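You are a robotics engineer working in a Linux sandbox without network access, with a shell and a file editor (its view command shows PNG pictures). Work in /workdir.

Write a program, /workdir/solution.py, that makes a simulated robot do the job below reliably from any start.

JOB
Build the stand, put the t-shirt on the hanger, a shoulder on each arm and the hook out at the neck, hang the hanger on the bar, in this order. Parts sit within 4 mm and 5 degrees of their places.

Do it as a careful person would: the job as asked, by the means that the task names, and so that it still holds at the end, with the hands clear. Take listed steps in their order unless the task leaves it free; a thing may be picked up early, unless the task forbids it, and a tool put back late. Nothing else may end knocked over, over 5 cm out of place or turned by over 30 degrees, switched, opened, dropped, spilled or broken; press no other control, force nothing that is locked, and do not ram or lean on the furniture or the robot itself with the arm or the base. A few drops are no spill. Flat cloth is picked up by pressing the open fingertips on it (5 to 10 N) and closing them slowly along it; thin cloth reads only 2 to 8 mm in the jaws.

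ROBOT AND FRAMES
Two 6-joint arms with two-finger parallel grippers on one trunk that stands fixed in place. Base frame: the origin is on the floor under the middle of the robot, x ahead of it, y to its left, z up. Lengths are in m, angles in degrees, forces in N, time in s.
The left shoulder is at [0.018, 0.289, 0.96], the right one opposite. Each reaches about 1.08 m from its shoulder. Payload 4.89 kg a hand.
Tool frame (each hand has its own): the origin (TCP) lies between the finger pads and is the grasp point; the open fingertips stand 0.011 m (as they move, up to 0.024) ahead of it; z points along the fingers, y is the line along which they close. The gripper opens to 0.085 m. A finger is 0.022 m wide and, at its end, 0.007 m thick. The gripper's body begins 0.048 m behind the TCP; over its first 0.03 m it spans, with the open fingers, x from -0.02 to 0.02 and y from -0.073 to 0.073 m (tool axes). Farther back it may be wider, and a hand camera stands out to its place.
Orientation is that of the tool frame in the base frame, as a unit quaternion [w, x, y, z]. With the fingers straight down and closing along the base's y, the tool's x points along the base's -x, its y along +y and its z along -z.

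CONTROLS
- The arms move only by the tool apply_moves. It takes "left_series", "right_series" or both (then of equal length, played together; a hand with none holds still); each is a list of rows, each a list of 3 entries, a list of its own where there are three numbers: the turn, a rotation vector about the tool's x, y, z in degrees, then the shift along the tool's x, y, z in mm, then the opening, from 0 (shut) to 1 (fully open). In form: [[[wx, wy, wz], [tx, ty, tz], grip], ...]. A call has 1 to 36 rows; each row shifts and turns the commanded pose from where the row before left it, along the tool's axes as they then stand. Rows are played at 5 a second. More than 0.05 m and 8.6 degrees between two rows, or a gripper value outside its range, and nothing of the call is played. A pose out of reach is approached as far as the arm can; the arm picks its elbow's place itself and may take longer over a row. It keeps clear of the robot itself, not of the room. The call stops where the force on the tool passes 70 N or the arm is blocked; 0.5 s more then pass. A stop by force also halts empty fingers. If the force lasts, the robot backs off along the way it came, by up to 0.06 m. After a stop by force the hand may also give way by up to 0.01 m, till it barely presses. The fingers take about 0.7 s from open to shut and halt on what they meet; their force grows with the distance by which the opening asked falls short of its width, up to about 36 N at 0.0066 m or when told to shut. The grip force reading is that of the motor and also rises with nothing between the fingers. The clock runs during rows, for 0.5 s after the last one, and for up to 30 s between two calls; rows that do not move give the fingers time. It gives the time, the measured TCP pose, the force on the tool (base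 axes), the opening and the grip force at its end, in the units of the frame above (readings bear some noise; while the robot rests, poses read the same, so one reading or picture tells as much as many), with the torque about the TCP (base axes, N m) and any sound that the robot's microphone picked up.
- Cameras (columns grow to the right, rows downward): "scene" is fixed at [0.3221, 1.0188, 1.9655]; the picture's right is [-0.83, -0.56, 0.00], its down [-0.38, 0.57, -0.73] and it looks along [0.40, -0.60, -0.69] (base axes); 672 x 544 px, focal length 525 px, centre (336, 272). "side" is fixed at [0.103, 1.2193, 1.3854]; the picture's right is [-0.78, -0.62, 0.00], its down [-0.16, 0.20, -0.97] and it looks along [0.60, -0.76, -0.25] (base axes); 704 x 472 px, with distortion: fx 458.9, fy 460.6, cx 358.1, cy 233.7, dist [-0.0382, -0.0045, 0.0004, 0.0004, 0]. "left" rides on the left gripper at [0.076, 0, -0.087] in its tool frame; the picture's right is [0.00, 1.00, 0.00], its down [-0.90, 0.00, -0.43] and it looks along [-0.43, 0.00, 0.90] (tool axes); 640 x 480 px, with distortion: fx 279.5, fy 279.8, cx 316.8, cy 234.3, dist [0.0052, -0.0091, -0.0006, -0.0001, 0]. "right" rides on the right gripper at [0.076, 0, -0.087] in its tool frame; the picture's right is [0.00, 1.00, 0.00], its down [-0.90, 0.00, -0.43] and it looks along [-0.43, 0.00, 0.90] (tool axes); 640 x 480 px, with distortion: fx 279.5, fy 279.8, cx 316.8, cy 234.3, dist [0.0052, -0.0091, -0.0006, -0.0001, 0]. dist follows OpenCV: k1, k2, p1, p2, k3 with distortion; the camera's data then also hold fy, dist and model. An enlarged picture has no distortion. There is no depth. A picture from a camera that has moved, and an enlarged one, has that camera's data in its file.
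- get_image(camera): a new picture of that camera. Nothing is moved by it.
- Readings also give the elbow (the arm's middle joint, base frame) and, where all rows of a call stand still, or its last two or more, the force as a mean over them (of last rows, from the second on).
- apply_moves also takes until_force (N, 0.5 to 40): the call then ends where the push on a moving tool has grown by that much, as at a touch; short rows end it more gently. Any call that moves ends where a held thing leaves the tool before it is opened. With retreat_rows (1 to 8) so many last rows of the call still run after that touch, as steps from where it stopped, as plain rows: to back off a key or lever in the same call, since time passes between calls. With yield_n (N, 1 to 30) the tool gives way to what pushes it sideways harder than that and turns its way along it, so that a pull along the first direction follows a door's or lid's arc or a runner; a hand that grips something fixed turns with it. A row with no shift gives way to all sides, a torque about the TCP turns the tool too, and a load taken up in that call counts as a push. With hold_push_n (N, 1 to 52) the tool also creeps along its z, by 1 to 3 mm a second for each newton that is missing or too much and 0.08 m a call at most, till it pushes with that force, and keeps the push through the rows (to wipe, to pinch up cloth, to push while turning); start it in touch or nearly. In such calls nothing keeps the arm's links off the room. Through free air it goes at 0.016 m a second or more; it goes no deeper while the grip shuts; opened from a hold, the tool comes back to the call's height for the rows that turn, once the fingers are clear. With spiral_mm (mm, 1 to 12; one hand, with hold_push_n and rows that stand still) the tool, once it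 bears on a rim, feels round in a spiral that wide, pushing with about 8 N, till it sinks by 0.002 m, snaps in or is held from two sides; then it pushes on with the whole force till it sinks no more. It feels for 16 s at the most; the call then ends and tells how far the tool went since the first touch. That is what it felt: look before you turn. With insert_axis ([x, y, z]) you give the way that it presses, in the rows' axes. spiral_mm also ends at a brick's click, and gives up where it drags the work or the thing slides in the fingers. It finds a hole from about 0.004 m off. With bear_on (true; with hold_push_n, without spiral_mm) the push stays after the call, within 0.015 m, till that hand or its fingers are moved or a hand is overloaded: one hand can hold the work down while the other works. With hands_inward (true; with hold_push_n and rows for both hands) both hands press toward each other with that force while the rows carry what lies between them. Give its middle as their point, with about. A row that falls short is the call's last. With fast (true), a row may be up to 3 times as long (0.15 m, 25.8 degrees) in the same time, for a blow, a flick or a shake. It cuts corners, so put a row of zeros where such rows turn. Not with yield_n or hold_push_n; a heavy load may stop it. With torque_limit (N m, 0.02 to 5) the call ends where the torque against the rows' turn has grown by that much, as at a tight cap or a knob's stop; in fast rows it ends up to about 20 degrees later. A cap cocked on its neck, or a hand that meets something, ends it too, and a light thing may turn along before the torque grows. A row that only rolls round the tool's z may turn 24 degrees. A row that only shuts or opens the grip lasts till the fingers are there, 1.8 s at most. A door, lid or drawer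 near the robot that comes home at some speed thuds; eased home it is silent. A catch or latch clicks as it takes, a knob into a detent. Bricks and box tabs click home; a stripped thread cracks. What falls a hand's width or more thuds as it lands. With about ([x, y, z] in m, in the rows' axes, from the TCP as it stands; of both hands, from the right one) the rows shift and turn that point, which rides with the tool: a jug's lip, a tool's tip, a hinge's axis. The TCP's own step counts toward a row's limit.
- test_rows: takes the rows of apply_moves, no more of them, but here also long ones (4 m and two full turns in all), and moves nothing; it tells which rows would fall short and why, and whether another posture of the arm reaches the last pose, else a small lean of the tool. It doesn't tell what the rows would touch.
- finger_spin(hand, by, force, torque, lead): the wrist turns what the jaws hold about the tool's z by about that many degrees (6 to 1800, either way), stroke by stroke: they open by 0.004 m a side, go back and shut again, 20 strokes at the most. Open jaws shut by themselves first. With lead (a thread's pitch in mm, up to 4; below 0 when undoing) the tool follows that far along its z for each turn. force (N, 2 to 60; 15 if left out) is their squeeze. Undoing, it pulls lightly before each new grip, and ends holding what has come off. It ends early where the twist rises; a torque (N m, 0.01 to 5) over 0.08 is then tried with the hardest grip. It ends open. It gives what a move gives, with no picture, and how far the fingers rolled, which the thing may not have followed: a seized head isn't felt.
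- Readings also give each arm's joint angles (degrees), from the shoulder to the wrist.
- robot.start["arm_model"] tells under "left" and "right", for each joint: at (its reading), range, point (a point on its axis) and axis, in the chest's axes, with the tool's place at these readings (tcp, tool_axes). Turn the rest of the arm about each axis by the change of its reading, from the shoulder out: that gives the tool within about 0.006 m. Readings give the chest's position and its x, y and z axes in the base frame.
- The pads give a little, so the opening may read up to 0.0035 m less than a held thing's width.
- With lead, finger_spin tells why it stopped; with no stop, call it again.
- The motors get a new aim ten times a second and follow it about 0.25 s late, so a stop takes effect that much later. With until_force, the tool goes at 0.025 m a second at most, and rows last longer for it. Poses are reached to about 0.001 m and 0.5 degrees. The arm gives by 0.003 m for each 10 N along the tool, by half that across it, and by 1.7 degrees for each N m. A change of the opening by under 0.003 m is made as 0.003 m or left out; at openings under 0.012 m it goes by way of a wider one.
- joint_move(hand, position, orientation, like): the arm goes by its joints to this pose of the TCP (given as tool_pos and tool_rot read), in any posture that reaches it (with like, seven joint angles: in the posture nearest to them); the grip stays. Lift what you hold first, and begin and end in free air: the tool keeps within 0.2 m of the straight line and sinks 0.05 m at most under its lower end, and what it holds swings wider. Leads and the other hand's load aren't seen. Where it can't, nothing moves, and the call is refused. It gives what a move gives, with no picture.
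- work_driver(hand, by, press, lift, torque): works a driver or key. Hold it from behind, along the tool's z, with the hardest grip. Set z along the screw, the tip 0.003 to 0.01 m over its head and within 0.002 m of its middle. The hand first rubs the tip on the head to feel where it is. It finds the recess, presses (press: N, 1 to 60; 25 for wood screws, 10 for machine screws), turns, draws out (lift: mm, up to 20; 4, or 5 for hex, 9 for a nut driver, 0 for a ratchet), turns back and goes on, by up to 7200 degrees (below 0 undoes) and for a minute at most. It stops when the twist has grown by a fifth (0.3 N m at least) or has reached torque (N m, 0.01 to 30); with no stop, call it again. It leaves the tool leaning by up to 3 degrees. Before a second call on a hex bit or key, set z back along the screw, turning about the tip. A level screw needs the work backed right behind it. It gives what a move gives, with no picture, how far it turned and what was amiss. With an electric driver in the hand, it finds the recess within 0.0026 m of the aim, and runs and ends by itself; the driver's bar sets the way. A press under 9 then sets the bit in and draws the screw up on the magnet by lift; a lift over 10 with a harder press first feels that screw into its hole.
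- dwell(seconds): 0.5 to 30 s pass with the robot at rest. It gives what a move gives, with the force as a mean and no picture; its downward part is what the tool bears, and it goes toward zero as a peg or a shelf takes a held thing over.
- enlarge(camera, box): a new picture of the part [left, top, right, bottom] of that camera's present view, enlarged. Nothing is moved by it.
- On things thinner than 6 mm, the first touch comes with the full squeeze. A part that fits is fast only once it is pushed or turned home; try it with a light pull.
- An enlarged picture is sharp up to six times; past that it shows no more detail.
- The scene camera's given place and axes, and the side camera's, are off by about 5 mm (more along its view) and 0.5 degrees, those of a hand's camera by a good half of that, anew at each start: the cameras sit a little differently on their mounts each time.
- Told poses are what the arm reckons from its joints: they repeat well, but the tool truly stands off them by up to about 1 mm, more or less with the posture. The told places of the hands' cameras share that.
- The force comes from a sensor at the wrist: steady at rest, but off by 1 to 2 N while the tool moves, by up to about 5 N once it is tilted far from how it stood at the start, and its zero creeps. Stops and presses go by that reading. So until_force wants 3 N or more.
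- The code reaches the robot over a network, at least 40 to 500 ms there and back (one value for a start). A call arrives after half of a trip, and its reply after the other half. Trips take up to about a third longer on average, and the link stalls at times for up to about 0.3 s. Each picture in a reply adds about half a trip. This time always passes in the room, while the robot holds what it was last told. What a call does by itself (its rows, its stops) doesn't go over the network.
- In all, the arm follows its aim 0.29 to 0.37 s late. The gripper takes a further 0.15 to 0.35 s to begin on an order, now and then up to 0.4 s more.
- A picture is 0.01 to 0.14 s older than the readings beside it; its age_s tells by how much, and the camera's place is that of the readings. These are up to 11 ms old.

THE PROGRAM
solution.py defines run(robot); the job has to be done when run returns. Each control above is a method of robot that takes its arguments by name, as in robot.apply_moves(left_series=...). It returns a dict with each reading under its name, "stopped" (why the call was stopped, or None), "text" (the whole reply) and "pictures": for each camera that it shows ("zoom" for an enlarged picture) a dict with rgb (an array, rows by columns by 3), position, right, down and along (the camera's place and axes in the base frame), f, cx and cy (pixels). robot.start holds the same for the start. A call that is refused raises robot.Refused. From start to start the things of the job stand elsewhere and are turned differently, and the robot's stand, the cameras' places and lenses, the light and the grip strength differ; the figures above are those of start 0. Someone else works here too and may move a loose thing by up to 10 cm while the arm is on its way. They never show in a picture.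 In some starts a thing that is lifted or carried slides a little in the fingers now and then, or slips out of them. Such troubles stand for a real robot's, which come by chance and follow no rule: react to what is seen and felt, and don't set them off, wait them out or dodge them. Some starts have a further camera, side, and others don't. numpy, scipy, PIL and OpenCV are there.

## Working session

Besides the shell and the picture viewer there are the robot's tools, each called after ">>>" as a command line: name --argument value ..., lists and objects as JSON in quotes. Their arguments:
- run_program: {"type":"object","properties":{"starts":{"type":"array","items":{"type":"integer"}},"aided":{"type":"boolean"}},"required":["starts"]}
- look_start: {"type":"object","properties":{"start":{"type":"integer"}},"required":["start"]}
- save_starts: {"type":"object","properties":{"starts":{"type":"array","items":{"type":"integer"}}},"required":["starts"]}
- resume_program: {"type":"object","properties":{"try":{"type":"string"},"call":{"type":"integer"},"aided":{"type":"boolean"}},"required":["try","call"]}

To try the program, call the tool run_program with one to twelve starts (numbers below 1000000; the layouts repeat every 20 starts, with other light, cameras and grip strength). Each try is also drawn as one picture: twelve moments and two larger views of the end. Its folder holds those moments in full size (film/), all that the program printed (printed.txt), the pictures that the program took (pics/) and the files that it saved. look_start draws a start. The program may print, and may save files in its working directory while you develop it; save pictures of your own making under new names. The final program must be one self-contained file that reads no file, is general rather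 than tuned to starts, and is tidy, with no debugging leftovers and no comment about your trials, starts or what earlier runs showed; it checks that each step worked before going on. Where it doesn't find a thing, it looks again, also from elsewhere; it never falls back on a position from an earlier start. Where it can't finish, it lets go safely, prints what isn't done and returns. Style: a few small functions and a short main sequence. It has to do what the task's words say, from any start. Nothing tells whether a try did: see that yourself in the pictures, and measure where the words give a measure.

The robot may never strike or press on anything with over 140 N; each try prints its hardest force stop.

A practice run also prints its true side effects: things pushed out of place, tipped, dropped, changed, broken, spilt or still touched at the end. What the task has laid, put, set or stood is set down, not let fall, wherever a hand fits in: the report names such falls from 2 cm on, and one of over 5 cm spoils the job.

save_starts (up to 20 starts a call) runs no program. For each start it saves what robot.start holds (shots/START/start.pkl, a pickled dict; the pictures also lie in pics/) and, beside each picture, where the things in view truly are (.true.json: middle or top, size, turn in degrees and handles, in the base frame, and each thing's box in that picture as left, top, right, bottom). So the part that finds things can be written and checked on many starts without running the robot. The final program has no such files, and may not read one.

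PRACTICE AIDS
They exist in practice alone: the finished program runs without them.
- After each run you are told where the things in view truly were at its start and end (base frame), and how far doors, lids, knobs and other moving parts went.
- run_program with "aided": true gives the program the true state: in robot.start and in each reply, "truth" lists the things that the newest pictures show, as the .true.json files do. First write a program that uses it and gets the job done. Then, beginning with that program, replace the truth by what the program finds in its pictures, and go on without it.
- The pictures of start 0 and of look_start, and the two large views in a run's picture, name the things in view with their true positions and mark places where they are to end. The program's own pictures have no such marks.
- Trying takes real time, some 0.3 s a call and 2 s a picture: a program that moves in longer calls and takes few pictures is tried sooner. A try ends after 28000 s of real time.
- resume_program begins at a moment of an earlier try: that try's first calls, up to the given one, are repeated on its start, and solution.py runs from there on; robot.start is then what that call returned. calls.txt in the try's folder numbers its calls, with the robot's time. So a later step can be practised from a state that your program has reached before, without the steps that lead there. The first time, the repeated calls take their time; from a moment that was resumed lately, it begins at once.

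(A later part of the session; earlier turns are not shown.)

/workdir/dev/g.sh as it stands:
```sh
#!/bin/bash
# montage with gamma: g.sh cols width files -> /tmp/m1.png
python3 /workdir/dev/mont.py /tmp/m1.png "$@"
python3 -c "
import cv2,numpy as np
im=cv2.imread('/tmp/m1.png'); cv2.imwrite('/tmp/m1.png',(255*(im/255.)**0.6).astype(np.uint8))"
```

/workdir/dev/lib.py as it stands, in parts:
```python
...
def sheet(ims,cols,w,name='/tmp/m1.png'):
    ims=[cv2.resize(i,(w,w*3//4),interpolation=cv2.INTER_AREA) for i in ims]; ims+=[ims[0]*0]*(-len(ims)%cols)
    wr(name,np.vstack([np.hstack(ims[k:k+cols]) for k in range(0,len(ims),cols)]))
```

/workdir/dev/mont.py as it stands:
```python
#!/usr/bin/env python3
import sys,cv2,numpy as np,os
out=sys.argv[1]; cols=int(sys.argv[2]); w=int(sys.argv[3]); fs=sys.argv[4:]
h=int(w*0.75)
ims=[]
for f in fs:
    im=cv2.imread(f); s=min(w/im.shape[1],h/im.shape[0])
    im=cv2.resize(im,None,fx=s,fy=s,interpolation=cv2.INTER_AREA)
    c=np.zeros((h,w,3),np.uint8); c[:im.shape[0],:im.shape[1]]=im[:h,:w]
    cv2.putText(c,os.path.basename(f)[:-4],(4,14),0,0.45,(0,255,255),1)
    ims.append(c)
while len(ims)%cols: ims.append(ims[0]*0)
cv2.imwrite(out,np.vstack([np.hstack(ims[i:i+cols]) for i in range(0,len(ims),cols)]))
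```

View /tmp/m1.png

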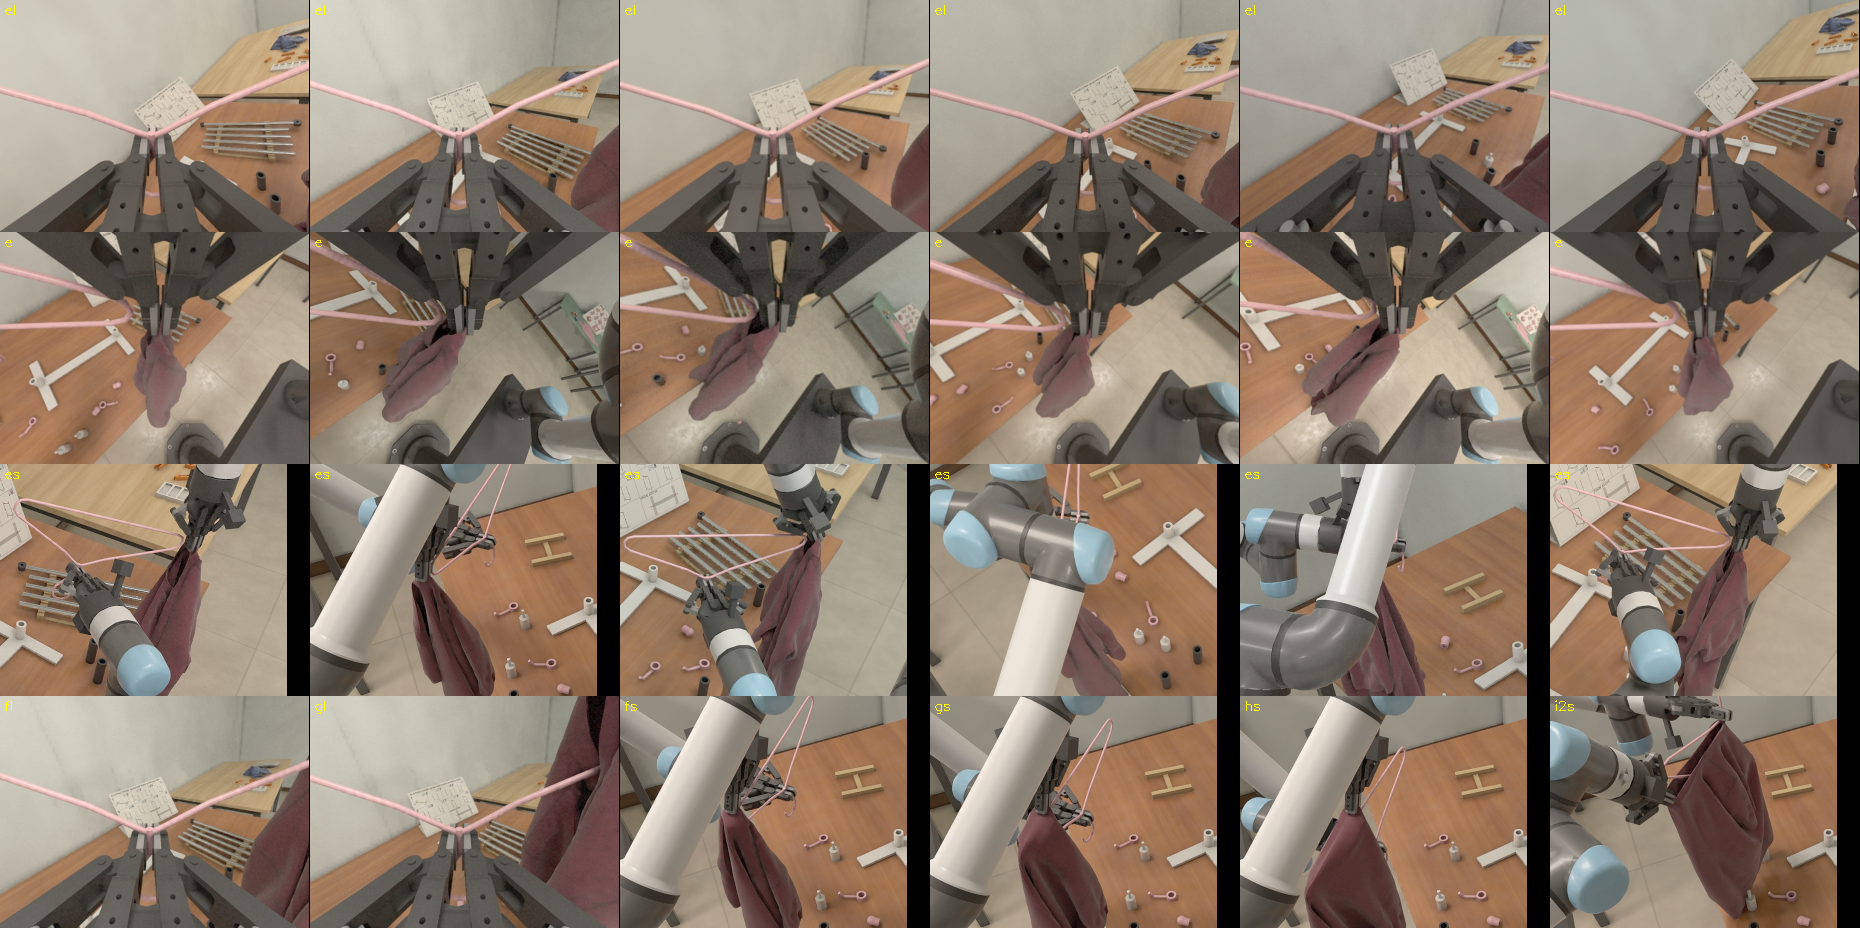

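```bash
cd /workdir && R=runs/017_start; for s in 13 18 10 5 12; do echo $s $(tail -1 $R$s/log.txt | cut -c1-100); done; dev/g.sh 6 320 $(ls -U ${R}13/{e,f,g,es,gs,i2s}.png ${R}10/{e,f,g,es,gs,i2s}.png ${R}5/{e,f,g,es,gs,i2s}.png ${R}18/{e,f,g,es,gs,i2s}.png ${R}18/{i3s,i5s,i7s,ys,z,zs}.png 2>/dev/null) && echo ok
```

```text
13 t=140.4 f gaps 0.0064 0.0016 F [-1.7 -0.1 -0.5] [0.6 1.4 1.1] T [0.04, -0.1, -0.16] neck [0.631, 0.0
18 t=183.0 z gaps 0.0063 0.0336 F [ 0.6 -1.8 -3.6] [-0.9 -0.3 2.4] T [-0.06, -0.38, 0.12] neck [0.656,
10 t=161.4 g gaps 0.0064 0.002 F [ -6.3 -29.3 -9.3] [ 5.2 29. 6.9] T [3.2, -0.14, -2.34] neck [0.637
5 t=157.7 f gaps 0.0065 0.0015 F [-15.5 4.8 -0.7] [16.5 -5.1 1. ] T [-0.43, -1.57, -1.25] neck [0.
12 t=185.3 i2 gaps 0.0064 0.0016 F [-0.9 0.2 -0.7] [ 2.5 -1.9 -0.3] T [-0.02, -0.07, -0.03] neck [0.64
ok
```

View /tmp/m1.png

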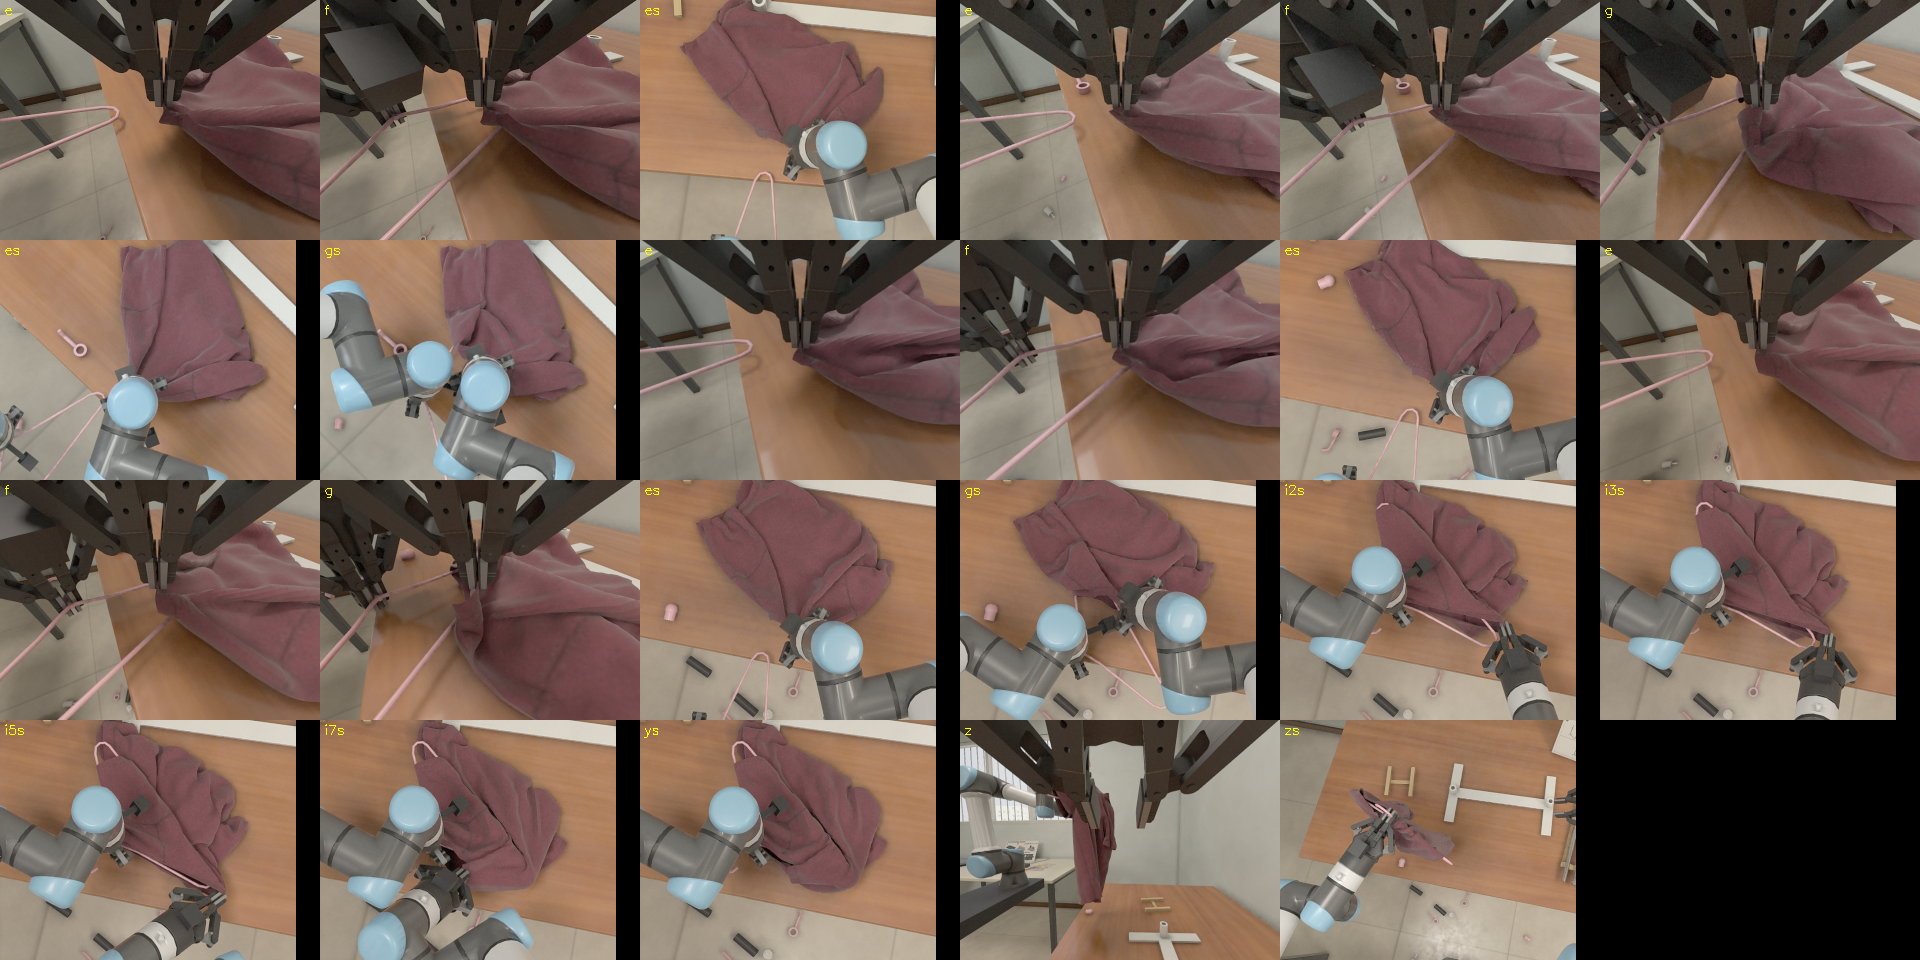

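```bash
cd /workdir && cat > /tmp/a.py <<'EOF'
exec(open('/workdir/dev/lib.py').read())
ims=[]
for s in (0,3,16,11,15,1):
    im=cv2.imread(f'runs/017_start{s}/e.png')[...,::-1]
    ims.append(cv2.resize((255*(im[190:400,150:430]/255.)**0.5).astype(np.uint8),(560,420),interpolation=cv2.INTER_CUBIC))
sheet(ims,3,560)
EOF
python3 /tmp/a.py; ls runs/017_start*/et.png
```

```text
runs/017_start0/et.png
runs/017_start1/et.png
runs/017_start11/et.png
runs/017_start15/et.png
runs/017_start16/et.png
runs/017_start3/et.png
```

View /tmp/m1.png

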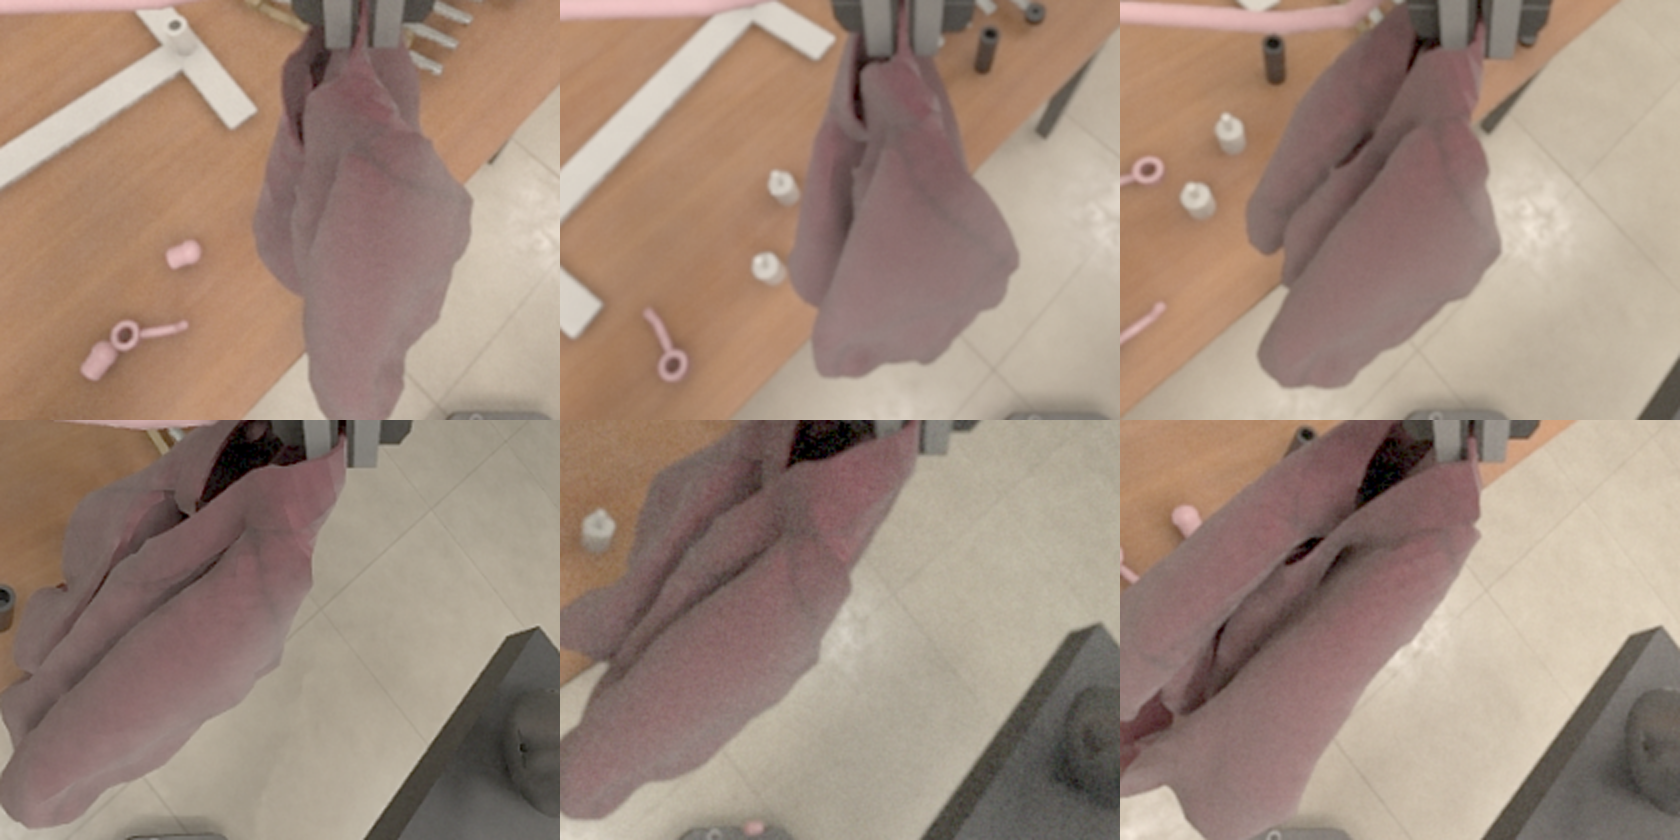

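```bash
cd /workdir && ls && wc -l src/*.py exp/*.py
```

```text
__pycache__
build.sh
dev
exp
pics
runs
shots
solution.py
src
start0
   175 src/a_core.py
    64 src/b_kin.py
    84 src/c_cam.py
   132 src/d_plan.py
    76 src/e_parts.py
   201 src/f_see.py
   128 src/g_find.py
   158 src/h_hold.py
   307 src/i_stand.py
    65 src/j_shirt.py
     2 exp/as0.py
   122 exp/as1.py
    75 exp/as2.py
   125 exp/common.py
    22 exp/dev.py
    40 exp/look1.py
     7 exp/r1.py
    30 exp/sh1.py
    61 exp/sh10.py
    91 exp/sh11.py
   116 exp/sh12.py
    82 exp/sh13.py
    17 exp/sh2.py
    38 exp/sh3.py
    43 exp/sh4.py
    28 exp/sh5.py
    28 exp/sh6.py
    48 exp/sh7.py
    70 exp/sh8.py
    23 exp/sh9.py
  2458 total
```

```bash
cd /workdir && cat src/a_core.py src/b_kin.py src/c_cam.py src/d_plan.py
```

```text
from itertools import chain as iter_chain, product

import numpy as np
import cv2
from scipy import ndimage, optimize
from scipy.spatial.distance import cdist
from scipy.spatial.transform import Rotation

HANDS = ('left', 'right')
OTHER = {'left': 'right', 'right': 'left'}
SIDE = {'left': 1, 'right': -1}
X, Y, Z = np.eye(3)
SPAN = 0.085


class Failed(Exception):
    """A step did not work."""


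def unit(v):
    return np.asarray(v, float) / np.linalg.norm(v)


def turn(axis, degrees):
    return Rotation.from_rotvec(unit(axis) * np.radians(degrees)).as_matrix()


def frame(p, R=np.eye(3)):
    T = np.eye(4)
    T[:3, :3], T[:3, 3] = R, p
    return T


def aim(p, along, camera_side):
    """Tool pose at p with the fingers along `along` and the camera toward `camera_side`."""
    z = unit(along)
    y = unit(np.cross(z, camera_side))
    return frame(p, np.column_stack([np.cross(y, z), y, z]))


def tool(p, yaw=0.0, lean=0.0, roll=0.0):
    """Tool pose: fingers down, leaned by `lean` toward the heading `yaw`, rolled about themselves."""
    return frame(p, turn(Z, yaw) @ turn(Y, 180 - lean) @ turn(Z, roll))


def shifted(T, d):
    return frame(T[:3, 3] + d, T[:3, :3])


def heading(degrees):
    return np.array([np.cos(np.radians(degrees)), np.sin(np.radians(degrees)), 0.0])


def yaw_of(v):
    return float(np.degrees(np.arctan2(v[1], v[0])))


def wrap(degrees, period=360):
    return (degrees + period / 2) % period - period / 2


def angle_between(A, B):
    return float(np.degrees(Rotation.from_matrix(A[:3, :3].T @ B[:3, :3]).magnitude()))


def blend(A, B, s):
    w = Rotation.from_matrix(A[:3, :3].T @ B[:3, :3]).as_rotvec()
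    return frame(A[:3, 3] + s * (B[:3, 3] - A[:3, 3]), A[:3, :3] @ Rotation.from_rotvec(w * s).as_matrix())


def steps_between(A, B, step, swing):
    return max(1, int(np.ceil(max(np.linalg.norm(B[:3, 3] - A[:3, 3]) / step, angle_between(A, B) / swing))))


def choose(options, rate, trouble):
    """The first option that rates well, else the best one that is possible at all."""
    best, top = None, 0
    for option in options:
        score = rate(option)
        if score >= 0.7:
            return option
        if score > top:
            best, top = option, score
    if not top:
        raise Failed(trouble)
    return best


def rows_of(start, poses, grip):
    rows = []
    for k, T in enumerate(poses):
        D = np.linalg.inv(start) @ T
        rows.append([np.degrees(Rotation.from_matrix(D[:3, :3]).as_rotvec()).tolist(), (D[:3, 3] * 1000).tolist(),
                     float(grip[k] if np.ndim(grip) else grip)])
        start = T
    return rows


class Rig:
    """The robot, its last readings and what it knows of the things round it."""

    def __init__(self, robot):
        self.robot = robot
        self.now = dict(robot.start)
        self.fixed = {}
        self.loose = []
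        self.held = dict.fromkeys(HANDS)
        self.sockets = {}
        self.mounts = {h: np.zeros(6) for h in HANDS}
        self.grip = {h: (1.0 if self.now[h + '_finger_gap'] > 0.08 else 0.0 if self.now[h + '_grip_force'] > 5 else self.now[h + '_finger_gap'] / SPAN) for h in HANDS}

    def call(self, name, **args):
        reply = getattr(self.robot, name)(**args)
        self.now.update(reply)
        return reply

    def pose(self, hand):
        w, x, y, z = self.now[hand + '_tool_rot']
        return frame(self.now[hand + '_tool_pos'], Rotation.from_quat([x, y, z, w]).as_matrix())

    def gap(self, hand):
        return self.now[hand + '_finger_gap']

    def force(self, hand):
        return np.array(self.now[hand + '_force'])

    def joints(self, hand):
        return np.delete(np.array(self.now[hand + '_joint angles']), 2)

    def play(self, paths, grips=None, **options):
        """Plays equally long lists of poses; returns why it was stopped, or None."""
        self.grip.update(grips or {})
        rows = {h: rows_of(self.pose(h), path, self.grip[h]) for h, path in paths.items()}
        for h in paths:
            self.grip[h] = rows[h][-1][2]
        count = len(next(iter(rows.values())))
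        for k in range(0, count, 36):
            reply = self.call('apply_moves', **{h + '_series': r[k:k + 36] for h, r in rows.items()}, **options)
            if reply['stopped']:
                return reply['stopped']
        return None

    def move(self, step=0.04, swing=8.0, rest=0, grips=None, options=None, **goals):
        """Straight moves through one pose or a list of poses for each hand named."""
        goals = {h: (g if isinstance(g, list) else [g]) for h, g in goals.items()}
        at = {h: self.pose(h) for h in goals}
        paths = {h: [] for h in goals}
        for k in range(len(next(iter(goals.values())))):
            n = max(steps_between(at[h], goals[h][k], step, swing) for h in goals)
            for h in goals:
                paths[h] += [blend(at[h], goals[h][k], (i + 1) / n) for i in range(n)]
                at[h] = goals[h][k]
        for h in goals:
            paths[h] += [at[h]] * rest
        return self.play(paths, grips, **(options or {}))

    def go(self, hand, goal, **args):
        return self.move(**{hand: goal}, **args)

    def jaws(self, hand, opening, rows=3):
        self.play({hand: [self.pose(hand)] * rows}, {hand: opening})
        return self.gap(hand)

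    def picture(self, camera, box=None):
        """A picture, with the camera's place corrected and a mask of what the robot doesn't hide."""
        if box is None:
            pic = self.call('get_image', camera=camera)['pictures'][camera]
        else:
            pic = self.call('enlarge', camera=camera, box=[int(v) for v in box])['pictures']['zoom']
        pic = {key: np.array(value) if isinstance(value, list) else value for key, value in pic.items()}
        balls = [arm_balls(h, self.joints(h), self.gap(h), NOTHING) for h in HANDS if h != camera]
        if camera in HANDS:
            pic = remounted(dict(pic, tool=self.pose(camera)), self.mounts[camera])
            balls.append(carried(pic['tool'], np.vstack([HAND_BALLS[[2, 5, 6, 7]], finger_balls(self.gap(camera))])))
        return dict(pic, clear=clear_of(pic, np.vstack(balls)))


# ---------------------------------------------------------------- the arms

SHOULDER = np.array([0.06, 0.42, 0.96])
UPPER, FORE, OFFSET, WRIST, HAND_LENGTH = 0.425, 0.392, 0.134, 0.1, 0.242
TOOL_AT_ZERO = np.array([[-1.0, 0, 0], [0, 0, -1], [0, -1, 0]])
LIMITS = np.array([[-170, 170], [-95, 112], [2, 164], [-66, 273], [-170, 170], [-175, 175]], float)
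MIRROR = np.diag([1.0, -1, 1, 1])


def rot(k, degrees):
    c, s = np.cos(np.radians(degrees)), np.sin(np.radians(degrees))
    i, j = (k + 1) % 3, (k + 2) % 3
    R = np.eye(3)
    R[i, i], R[i, j], R[j, i], R[j, j] = c, -s, s, c
    return R


def links(hand, q):
    """Tool pose and the corner points of the arm for six joint angles."""
    R1 = rot(2, -q[0])
    R2 = R1 @ rot(1, q[1])
    R3 = R2 @ rot(1, q[2])
    R4 = R3 @ rot(1, -q[3])
    R = R4 @ rot(0, q[4]) @ rot(1, q[5]) @ TOOL_AT_ZERO
    out = R1[:, 1]
    elbow = SHOULDER + UPPER * R2[:, 2]
    fore = elbow + FORE * R3[:, 2]
    knee = fore - OFFSET * out
    wrist = knee + WRIST * R4[:, 0]
    T = frame(wrist + HAND_LENGTH * R[:, 2], R)
    points = np.array([SHOULDER - 0.138 * out, elbow - 0.138 * out, elbow - 0.007 * out, fore - 0.007 * out, knee, wrist])
    return (T, points) if hand == 'left' else (MIRROR @ T @ MIRROR, points * [1, -1, 1])


def joints_for(hand, T, flip=1):
    """Joint angles that reach T with the elbow up, or None; `flip` picks the wrist's side."""
    T = T if hand == 'left' else MIRROR @ T @ MIRROR
    w = T[:3, 3] - HAND_LENGTH * T[:3, 2] - SHOULDER
    radius = np.hypot(w[0], w[1])
    if radius < OFFSET + 0.01:
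        return None
    swing = np.degrees(np.arctan2(w[1], w[0]) + np.arcsin(OFFSET / radius))
    R1 = rot(2, -swing)
    w, R = R1 @ w, R1 @ T[:3, :3] @ TOOL_AT_ZERO.T
    q5 = flip * np.degrees(np.arccos(np.clip(R[1, 1], -1, 1)))
    pitch = np.arctan2(flip * R[0, 1], flip * R[2, 1])
    q6 = np.degrees(np.arctan2(flip * R[1, 0], -flip * R[1, 2]))
    x, z = w[0] - WRIST * np.cos(pitch), w[2] + WRIST * np.sin(pitch)
    c = (x * x + z * z - UPPER ** 2 - FORE ** 2) / (2 * UPPER * FORE)
    if abs(c) > 1:
        return None
    q3 = np.arccos(c)
    q2 = np.arctan2(x, z) - np.arctan2(FORE * np.sin(q3), UPPER + FORE * np.cos(q3))
    q4 = wrap(np.degrees(q2 + q3 - pitch) - 103.5) + 103.5
    return np.array([-swing, np.degrees(q2), np.degrees(q3), q4, q5, q6])


def slack(q):
    """How far, in degrees, a posture is from the joints' ends, the stretched elbow and the lined-up wrist."""
    if q is None:
        return -100.0
    return float(min(np.min(q - LIMITS[:, 0]), np.min(LIMITS[:, 1] - q), q[2] - 12, abs(q[4]) - 15, 165 - abs(q[4])))


# ---------------------------------------------------------------- cameras

LENS = np.array([0.076, 0.0, -0.087])


def axes_of(pic):
    return np.array([pic['right'], pic['down'], pic['along']], float)


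def lens_of(pic):
    K = np.array([[pic['f'], 0, pic['cx']], [0, pic.get('fy', pic['f']), pic['cy']], [0, 0, 1.0]])
    return K, np.array(pic.get('dist', np.zeros(5)), float)


def project(pic, points):
    """Pixel coordinates (pixel centres at whole numbers) of points in the base frame."""
    c = (np.asarray(points, float) - pic['position']) @ axes_of(pic).T
    K, (k1, k2, p1, p2, k3) = lens_of(pic)
    depth = np.maximum(c[..., 2], 1e-4)
    x, y = c[..., 0] / depth, c[..., 1] / depth
    r2 = np.minimum(x * x + y * y, 3.0)
    gain = 1 + r2 * (k1 + r2 * (k2 + r2 * k3))
    u = x * gain + 2 * p1 * x * y + p2 * (r2 + 2 * x * x)
    v = y * gain + p1 * (r2 + 2 * y * y) + 2 * p2 * x * y
    return np.stack([K[0, 0] * u + K[0, 2], K[1, 1] * v + K[1, 2]], -1) - 0.5


def rays(pic, pixels):
    pixels = np.asarray(pixels, float)
    flat = cv2.undistortPoints(pixels.reshape(-1, 1, 2) + 0.5, *lens_of(pic)).reshape(-1, 2)
    d = np.column_stack([flat, np.ones(len(flat))]) @ axes_of(pic)
    return (d / np.linalg.norm(d, axis=1, keepdims=True)).reshape(pixels.shape[:-1] + (3,))


def on_level(pic, pixels, z):
    d = rays(pic, pixels)
    return pic['position'] + d * ((z - pic['position'][2]) / d[..., 2:])


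def remounted(pic, change):
    """A hand camera's picture as if the camera were shifted and turned on its mount."""
    R = pic['tool'][:3, :3]
    W = R @ Rotation.from_rotvec(change[3:6]).as_matrix() @ R.T
    return dict(pic, position=pic['position'] + R @ change[:3], **{k: W @ pic[k] for k in ('right', 'down', 'along')})


def camera_at(rig, hand, T):
    R = T[:3, :3]
    return dict(rig.robot.start['pictures'][hand], position=T[:3, 3] + R @ LENS, right=R @ Y,
                down=R @ [-0.903, 0, -0.43], along=R @ [-0.43, 0, 0.903])


def in_view(pic, point):
    """Whether a hand camera shows a point, and not behind the gripper's body."""
    u, v = project(pic, point)
    return bool(25 < u < 615 and 25 < v < 350)


def zoom_on(rig, camera, point, size):
    """Enlarged picture of a field `size` metres wide round a point."""
    pic = camera_at(rig, camera, rig.pose(camera)) if camera in HANDS else rig.robot.start['pictures'][camera]
    full = np.array(pic['rgb'].shape[1::-1])
    half = full / 2 * np.clip(size * pic['f'] / np.linalg.norm(point - pic['position']) / full[0], 1 / 6, 1)
    middle = np.clip(project(pic, point), half, full - half)
    return rig.picture(camera, np.round(np.r_[middle - half, middle + half]))


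def sighting(target, distance, yaw, lean, roll=0, off=5):
    """Tool pose whose camera sees a target along a heading and lean, `off` degrees aside of the fingers' line."""
    R = tool(target, yaw, lean, roll)[:3, :3]
    return frame(target - distance * R[:, 2] - R @ turn(Y, off) @ LENS, R @ turn(Y, off))


def clear_of(pic, balls):
    """1 where none of the balls covers the picture."""
    mask = np.ones(pic['rgb'].shape[:2], np.float32)
    for ball in balls:
        towards = ball[:3] - pic['position']
        if towards @ pic['along'] > ball[3]:
            rim = project(pic, ball[:3] + (ball[3] + 0.003) * spokes(towards, 12))
            cv2.fillConvexPoly(mask, np.clip(rim, -9999, 9999).astype(np.int32), 0)
    return mask


# ---------------------------------------------------------------- keeping clear

TABLE = 0.72
ARM_BALLS = ((0, 1, 7, 0.06), (1, 2, 2, 0.065), (2, 3, 8, 0.045), (3, 4, 3, 0.078), (4, 5, 3, 0.055))
HAND_BALLS = np.array([[0, 0, -0.19, 0.045], [0, 0, -0.145, 0.045], [0, 0, -0.105, 0.04], [0.081, 0, -0.098, 0.033],
                       [0.05, 0, -0.125, 0.03], [0, 0, -0.068, 0.022], [0, 0.036, -0.07, 0.024], [0, -0.036, -0.07, 0.024],
                       [0, 0.058, -0.068, 0.016], [0, -0.058, -0.068, 0.016], [-0.034, 0, -0.098, 0.027]])
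TRUNK = np.array([[0, y, z, 0.17] for y in (-0.2, 0, 0.2) for z in (0.75, 0.9)])
NOTHING = np.zeros((0, 4))


def chain(a, b, radius, count=None):
    """Balls (x, y, z, radius) along a line."""
    count = count or int(np.linalg.norm(np.subtract(b, a)) / 0.015) + 2
    return np.column_stack([np.linspace(a, b, count), np.full(count, radius)])


def carried(T, balls):
    return np.column_stack([balls[:, :3] @ T[:3, :3].T + T[:3, 3], balls[:, 3]])


def finger_balls(gap):
    return np.array([[0, s * (gap / 2 + y), z, r] for s in (1, -1)
                     for y, z, r in ((0.003, 0.008, 0.011), (0.005, -0.012, 0.012), (0.015, -0.038, 0.016))])


def arm_balls(hand, q, gap, load):
    T, p = links(hand, q)
    own = carried(T, np.vstack([HAND_BALLS, finger_balls(gap), load]))
    return np.vstack([chain(p[a], p[b], r, n) for a, b, n, r in ARM_BALLS] + [own])


def distances(balls, others):
    """For each ball, the free distance to the nearest of the others."""
    if not len(others):
        return np.ones(len(balls))
    return (cdist(balls[:, :3], others[:, :3]) - others[:, 3]).min(1) - balls[:, 3]


def load_of(rig, hand):
    return rig.held[hand].balls() if rig.held[hand] else NOTHING


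def outward(hand, point):
    """The heading from a shoulder to a point."""
    return yaw_of(point - SHOULDER * [1, SIDE[hand], 1])


class Room:
    """What one arm has to keep clear of: the table, the things on it and the other arm."""

    def __init__(self, rig, hand, gap=None, load=None, beside=None, without=()):
        other = OTHER[hand]
        self.hand = hand
        self.gap = rig.gap(hand) if gap is None else gap
        self.load = load_of(rig, hand) if load is None else load
        self.things = np.vstack([NOTHING] + [balls for name, balls in rig.fixed.items() if name not in without]
                                + [part.balls() for part in rig.loose if part not in without])
        self.arm = arm_balls(other, rig.joints(other), rig.gap(other), load_of(rig, other)) if beside is None else beside

    def clearances(self, q):
        balls = arm_balls(self.hand, q, self.gap, self.load)
        return np.array([balls[:, 2] - balls[:, 3] - TABLE, distances(balls, self.things), distances(balls, self.arm),
                         np.r_[np.ones(12), distances(balls[12:], TRUNK)]])

    def ease(self, *poses):
        """1 where all poses are reached with room to spare, below 0 where one is not reached or collides."""
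        worst = 1.0
        for T in poses:
            q = joints_for(self.hand, T)
            worst = min(worst, slack(q) / 15)
            if worst < 0:
                break
            worst = min(worst, (self.clearances(q).min(1) / [0.003, 0.005, 0.008, 0.03]).min())
        return worst


def route(room, start, goal):
    """Joint angles along a free way between two postures."""
    need = np.minimum(np.array([[0.11], [0.035], [0.05], [0.04]]), np.minimum(room.clearances(start), room.clearances(goal)))
    need -= np.clip(need / 4, 0.002, 0.01)

    def between(a, b):
        return np.linspace(a, b, int(np.abs(b - a).max() / 1.5) + 2)[1:]

    def free(a, b):
        way = between(a, b)
        return all((room.clearances(q) > need).all() for q in np.vstack([way[::-6], way]))

    random = np.random.default_rng(0)
    low, high = LIMITS[:, 0] + 5, LIMITS[:, 1] - 5
    low[2], low[4], high[4] = 15, 25, 155
    trees = [[start]], [[goal]]
    for attempt in range(1500):
        mine, theirs = trees[attempt % 2], trees[1 - attempt % 2]
        branch = mine[random.integers(len(mine)) if attempt > 200 else 0]
        if attempt:
            via = branch[-1] + random.uniform(0, 0.7) * (theirs[0][0] - branch[-1])
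            via = np.clip(via + random.normal(size=6) * min(4 + attempt / 6, 25), low, high)
            if not free(branch[-1], via):
                continue
            branch = branch + [via]
            mine.append(branch)
        for meeting in sorted(theirs, key=lambda b: np.abs(b[-1] - branch[-1]).sum())[:2]:
            if free(branch[-1], meeting[-1]):
                corners = (branch + meeting[::-1])[::-1 if attempt % 2 else 1]
                return np.vstack([between(a, b) for a, b in zip(corners, corners[1:])])
    raise Failed(f'the {room.hand} arm has no free way')


def travel(rig, hand, goal, opening=None, rest=0):
    """Brings a hand to a pose by a way that keeps clear of everything known."""
    end = joints_for(hand, goal)
    if slack(end) < -8:
        raise Failed(f'the {hand} hand cannot reach {goal[:3, 3].round(2)}')
    room = Room(rig, hand, gap=None if opening is None else max(rig.gap(hand), opening * SPAN))
    poses = [links(hand, q)[0] for q in route(room, joints_for(hand, rig.pose(hand)), end)]
    path = [rig.pose(hand)]
    for T, following in zip(poses, poses[1:]):
        if steps_between(path[-1], following, 0.049, 8.5) > 1:
            path.append(T)
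    stop = rig.go(hand, path[1:] + [goal], step=0.049, swing=8.5, rest=rest, grips=None if opening is None else {hand: opening})
    if stop or np.linalg.norm(rig.pose(hand)[:3, 3] - goal[:3, 3]) > 0.01:
        raise Failed(f'the {hand} hand did not get there: {stop}')


def park(rig, hand):
    home = tool([0.5, 0.5 * SIDE[hand], 1.12], 0, 20)
    if np.linalg.norm(rig.pose(hand)[:3, 3] - home[:3, 3]) > 0.02:
        travel(rig, hand, home)
```

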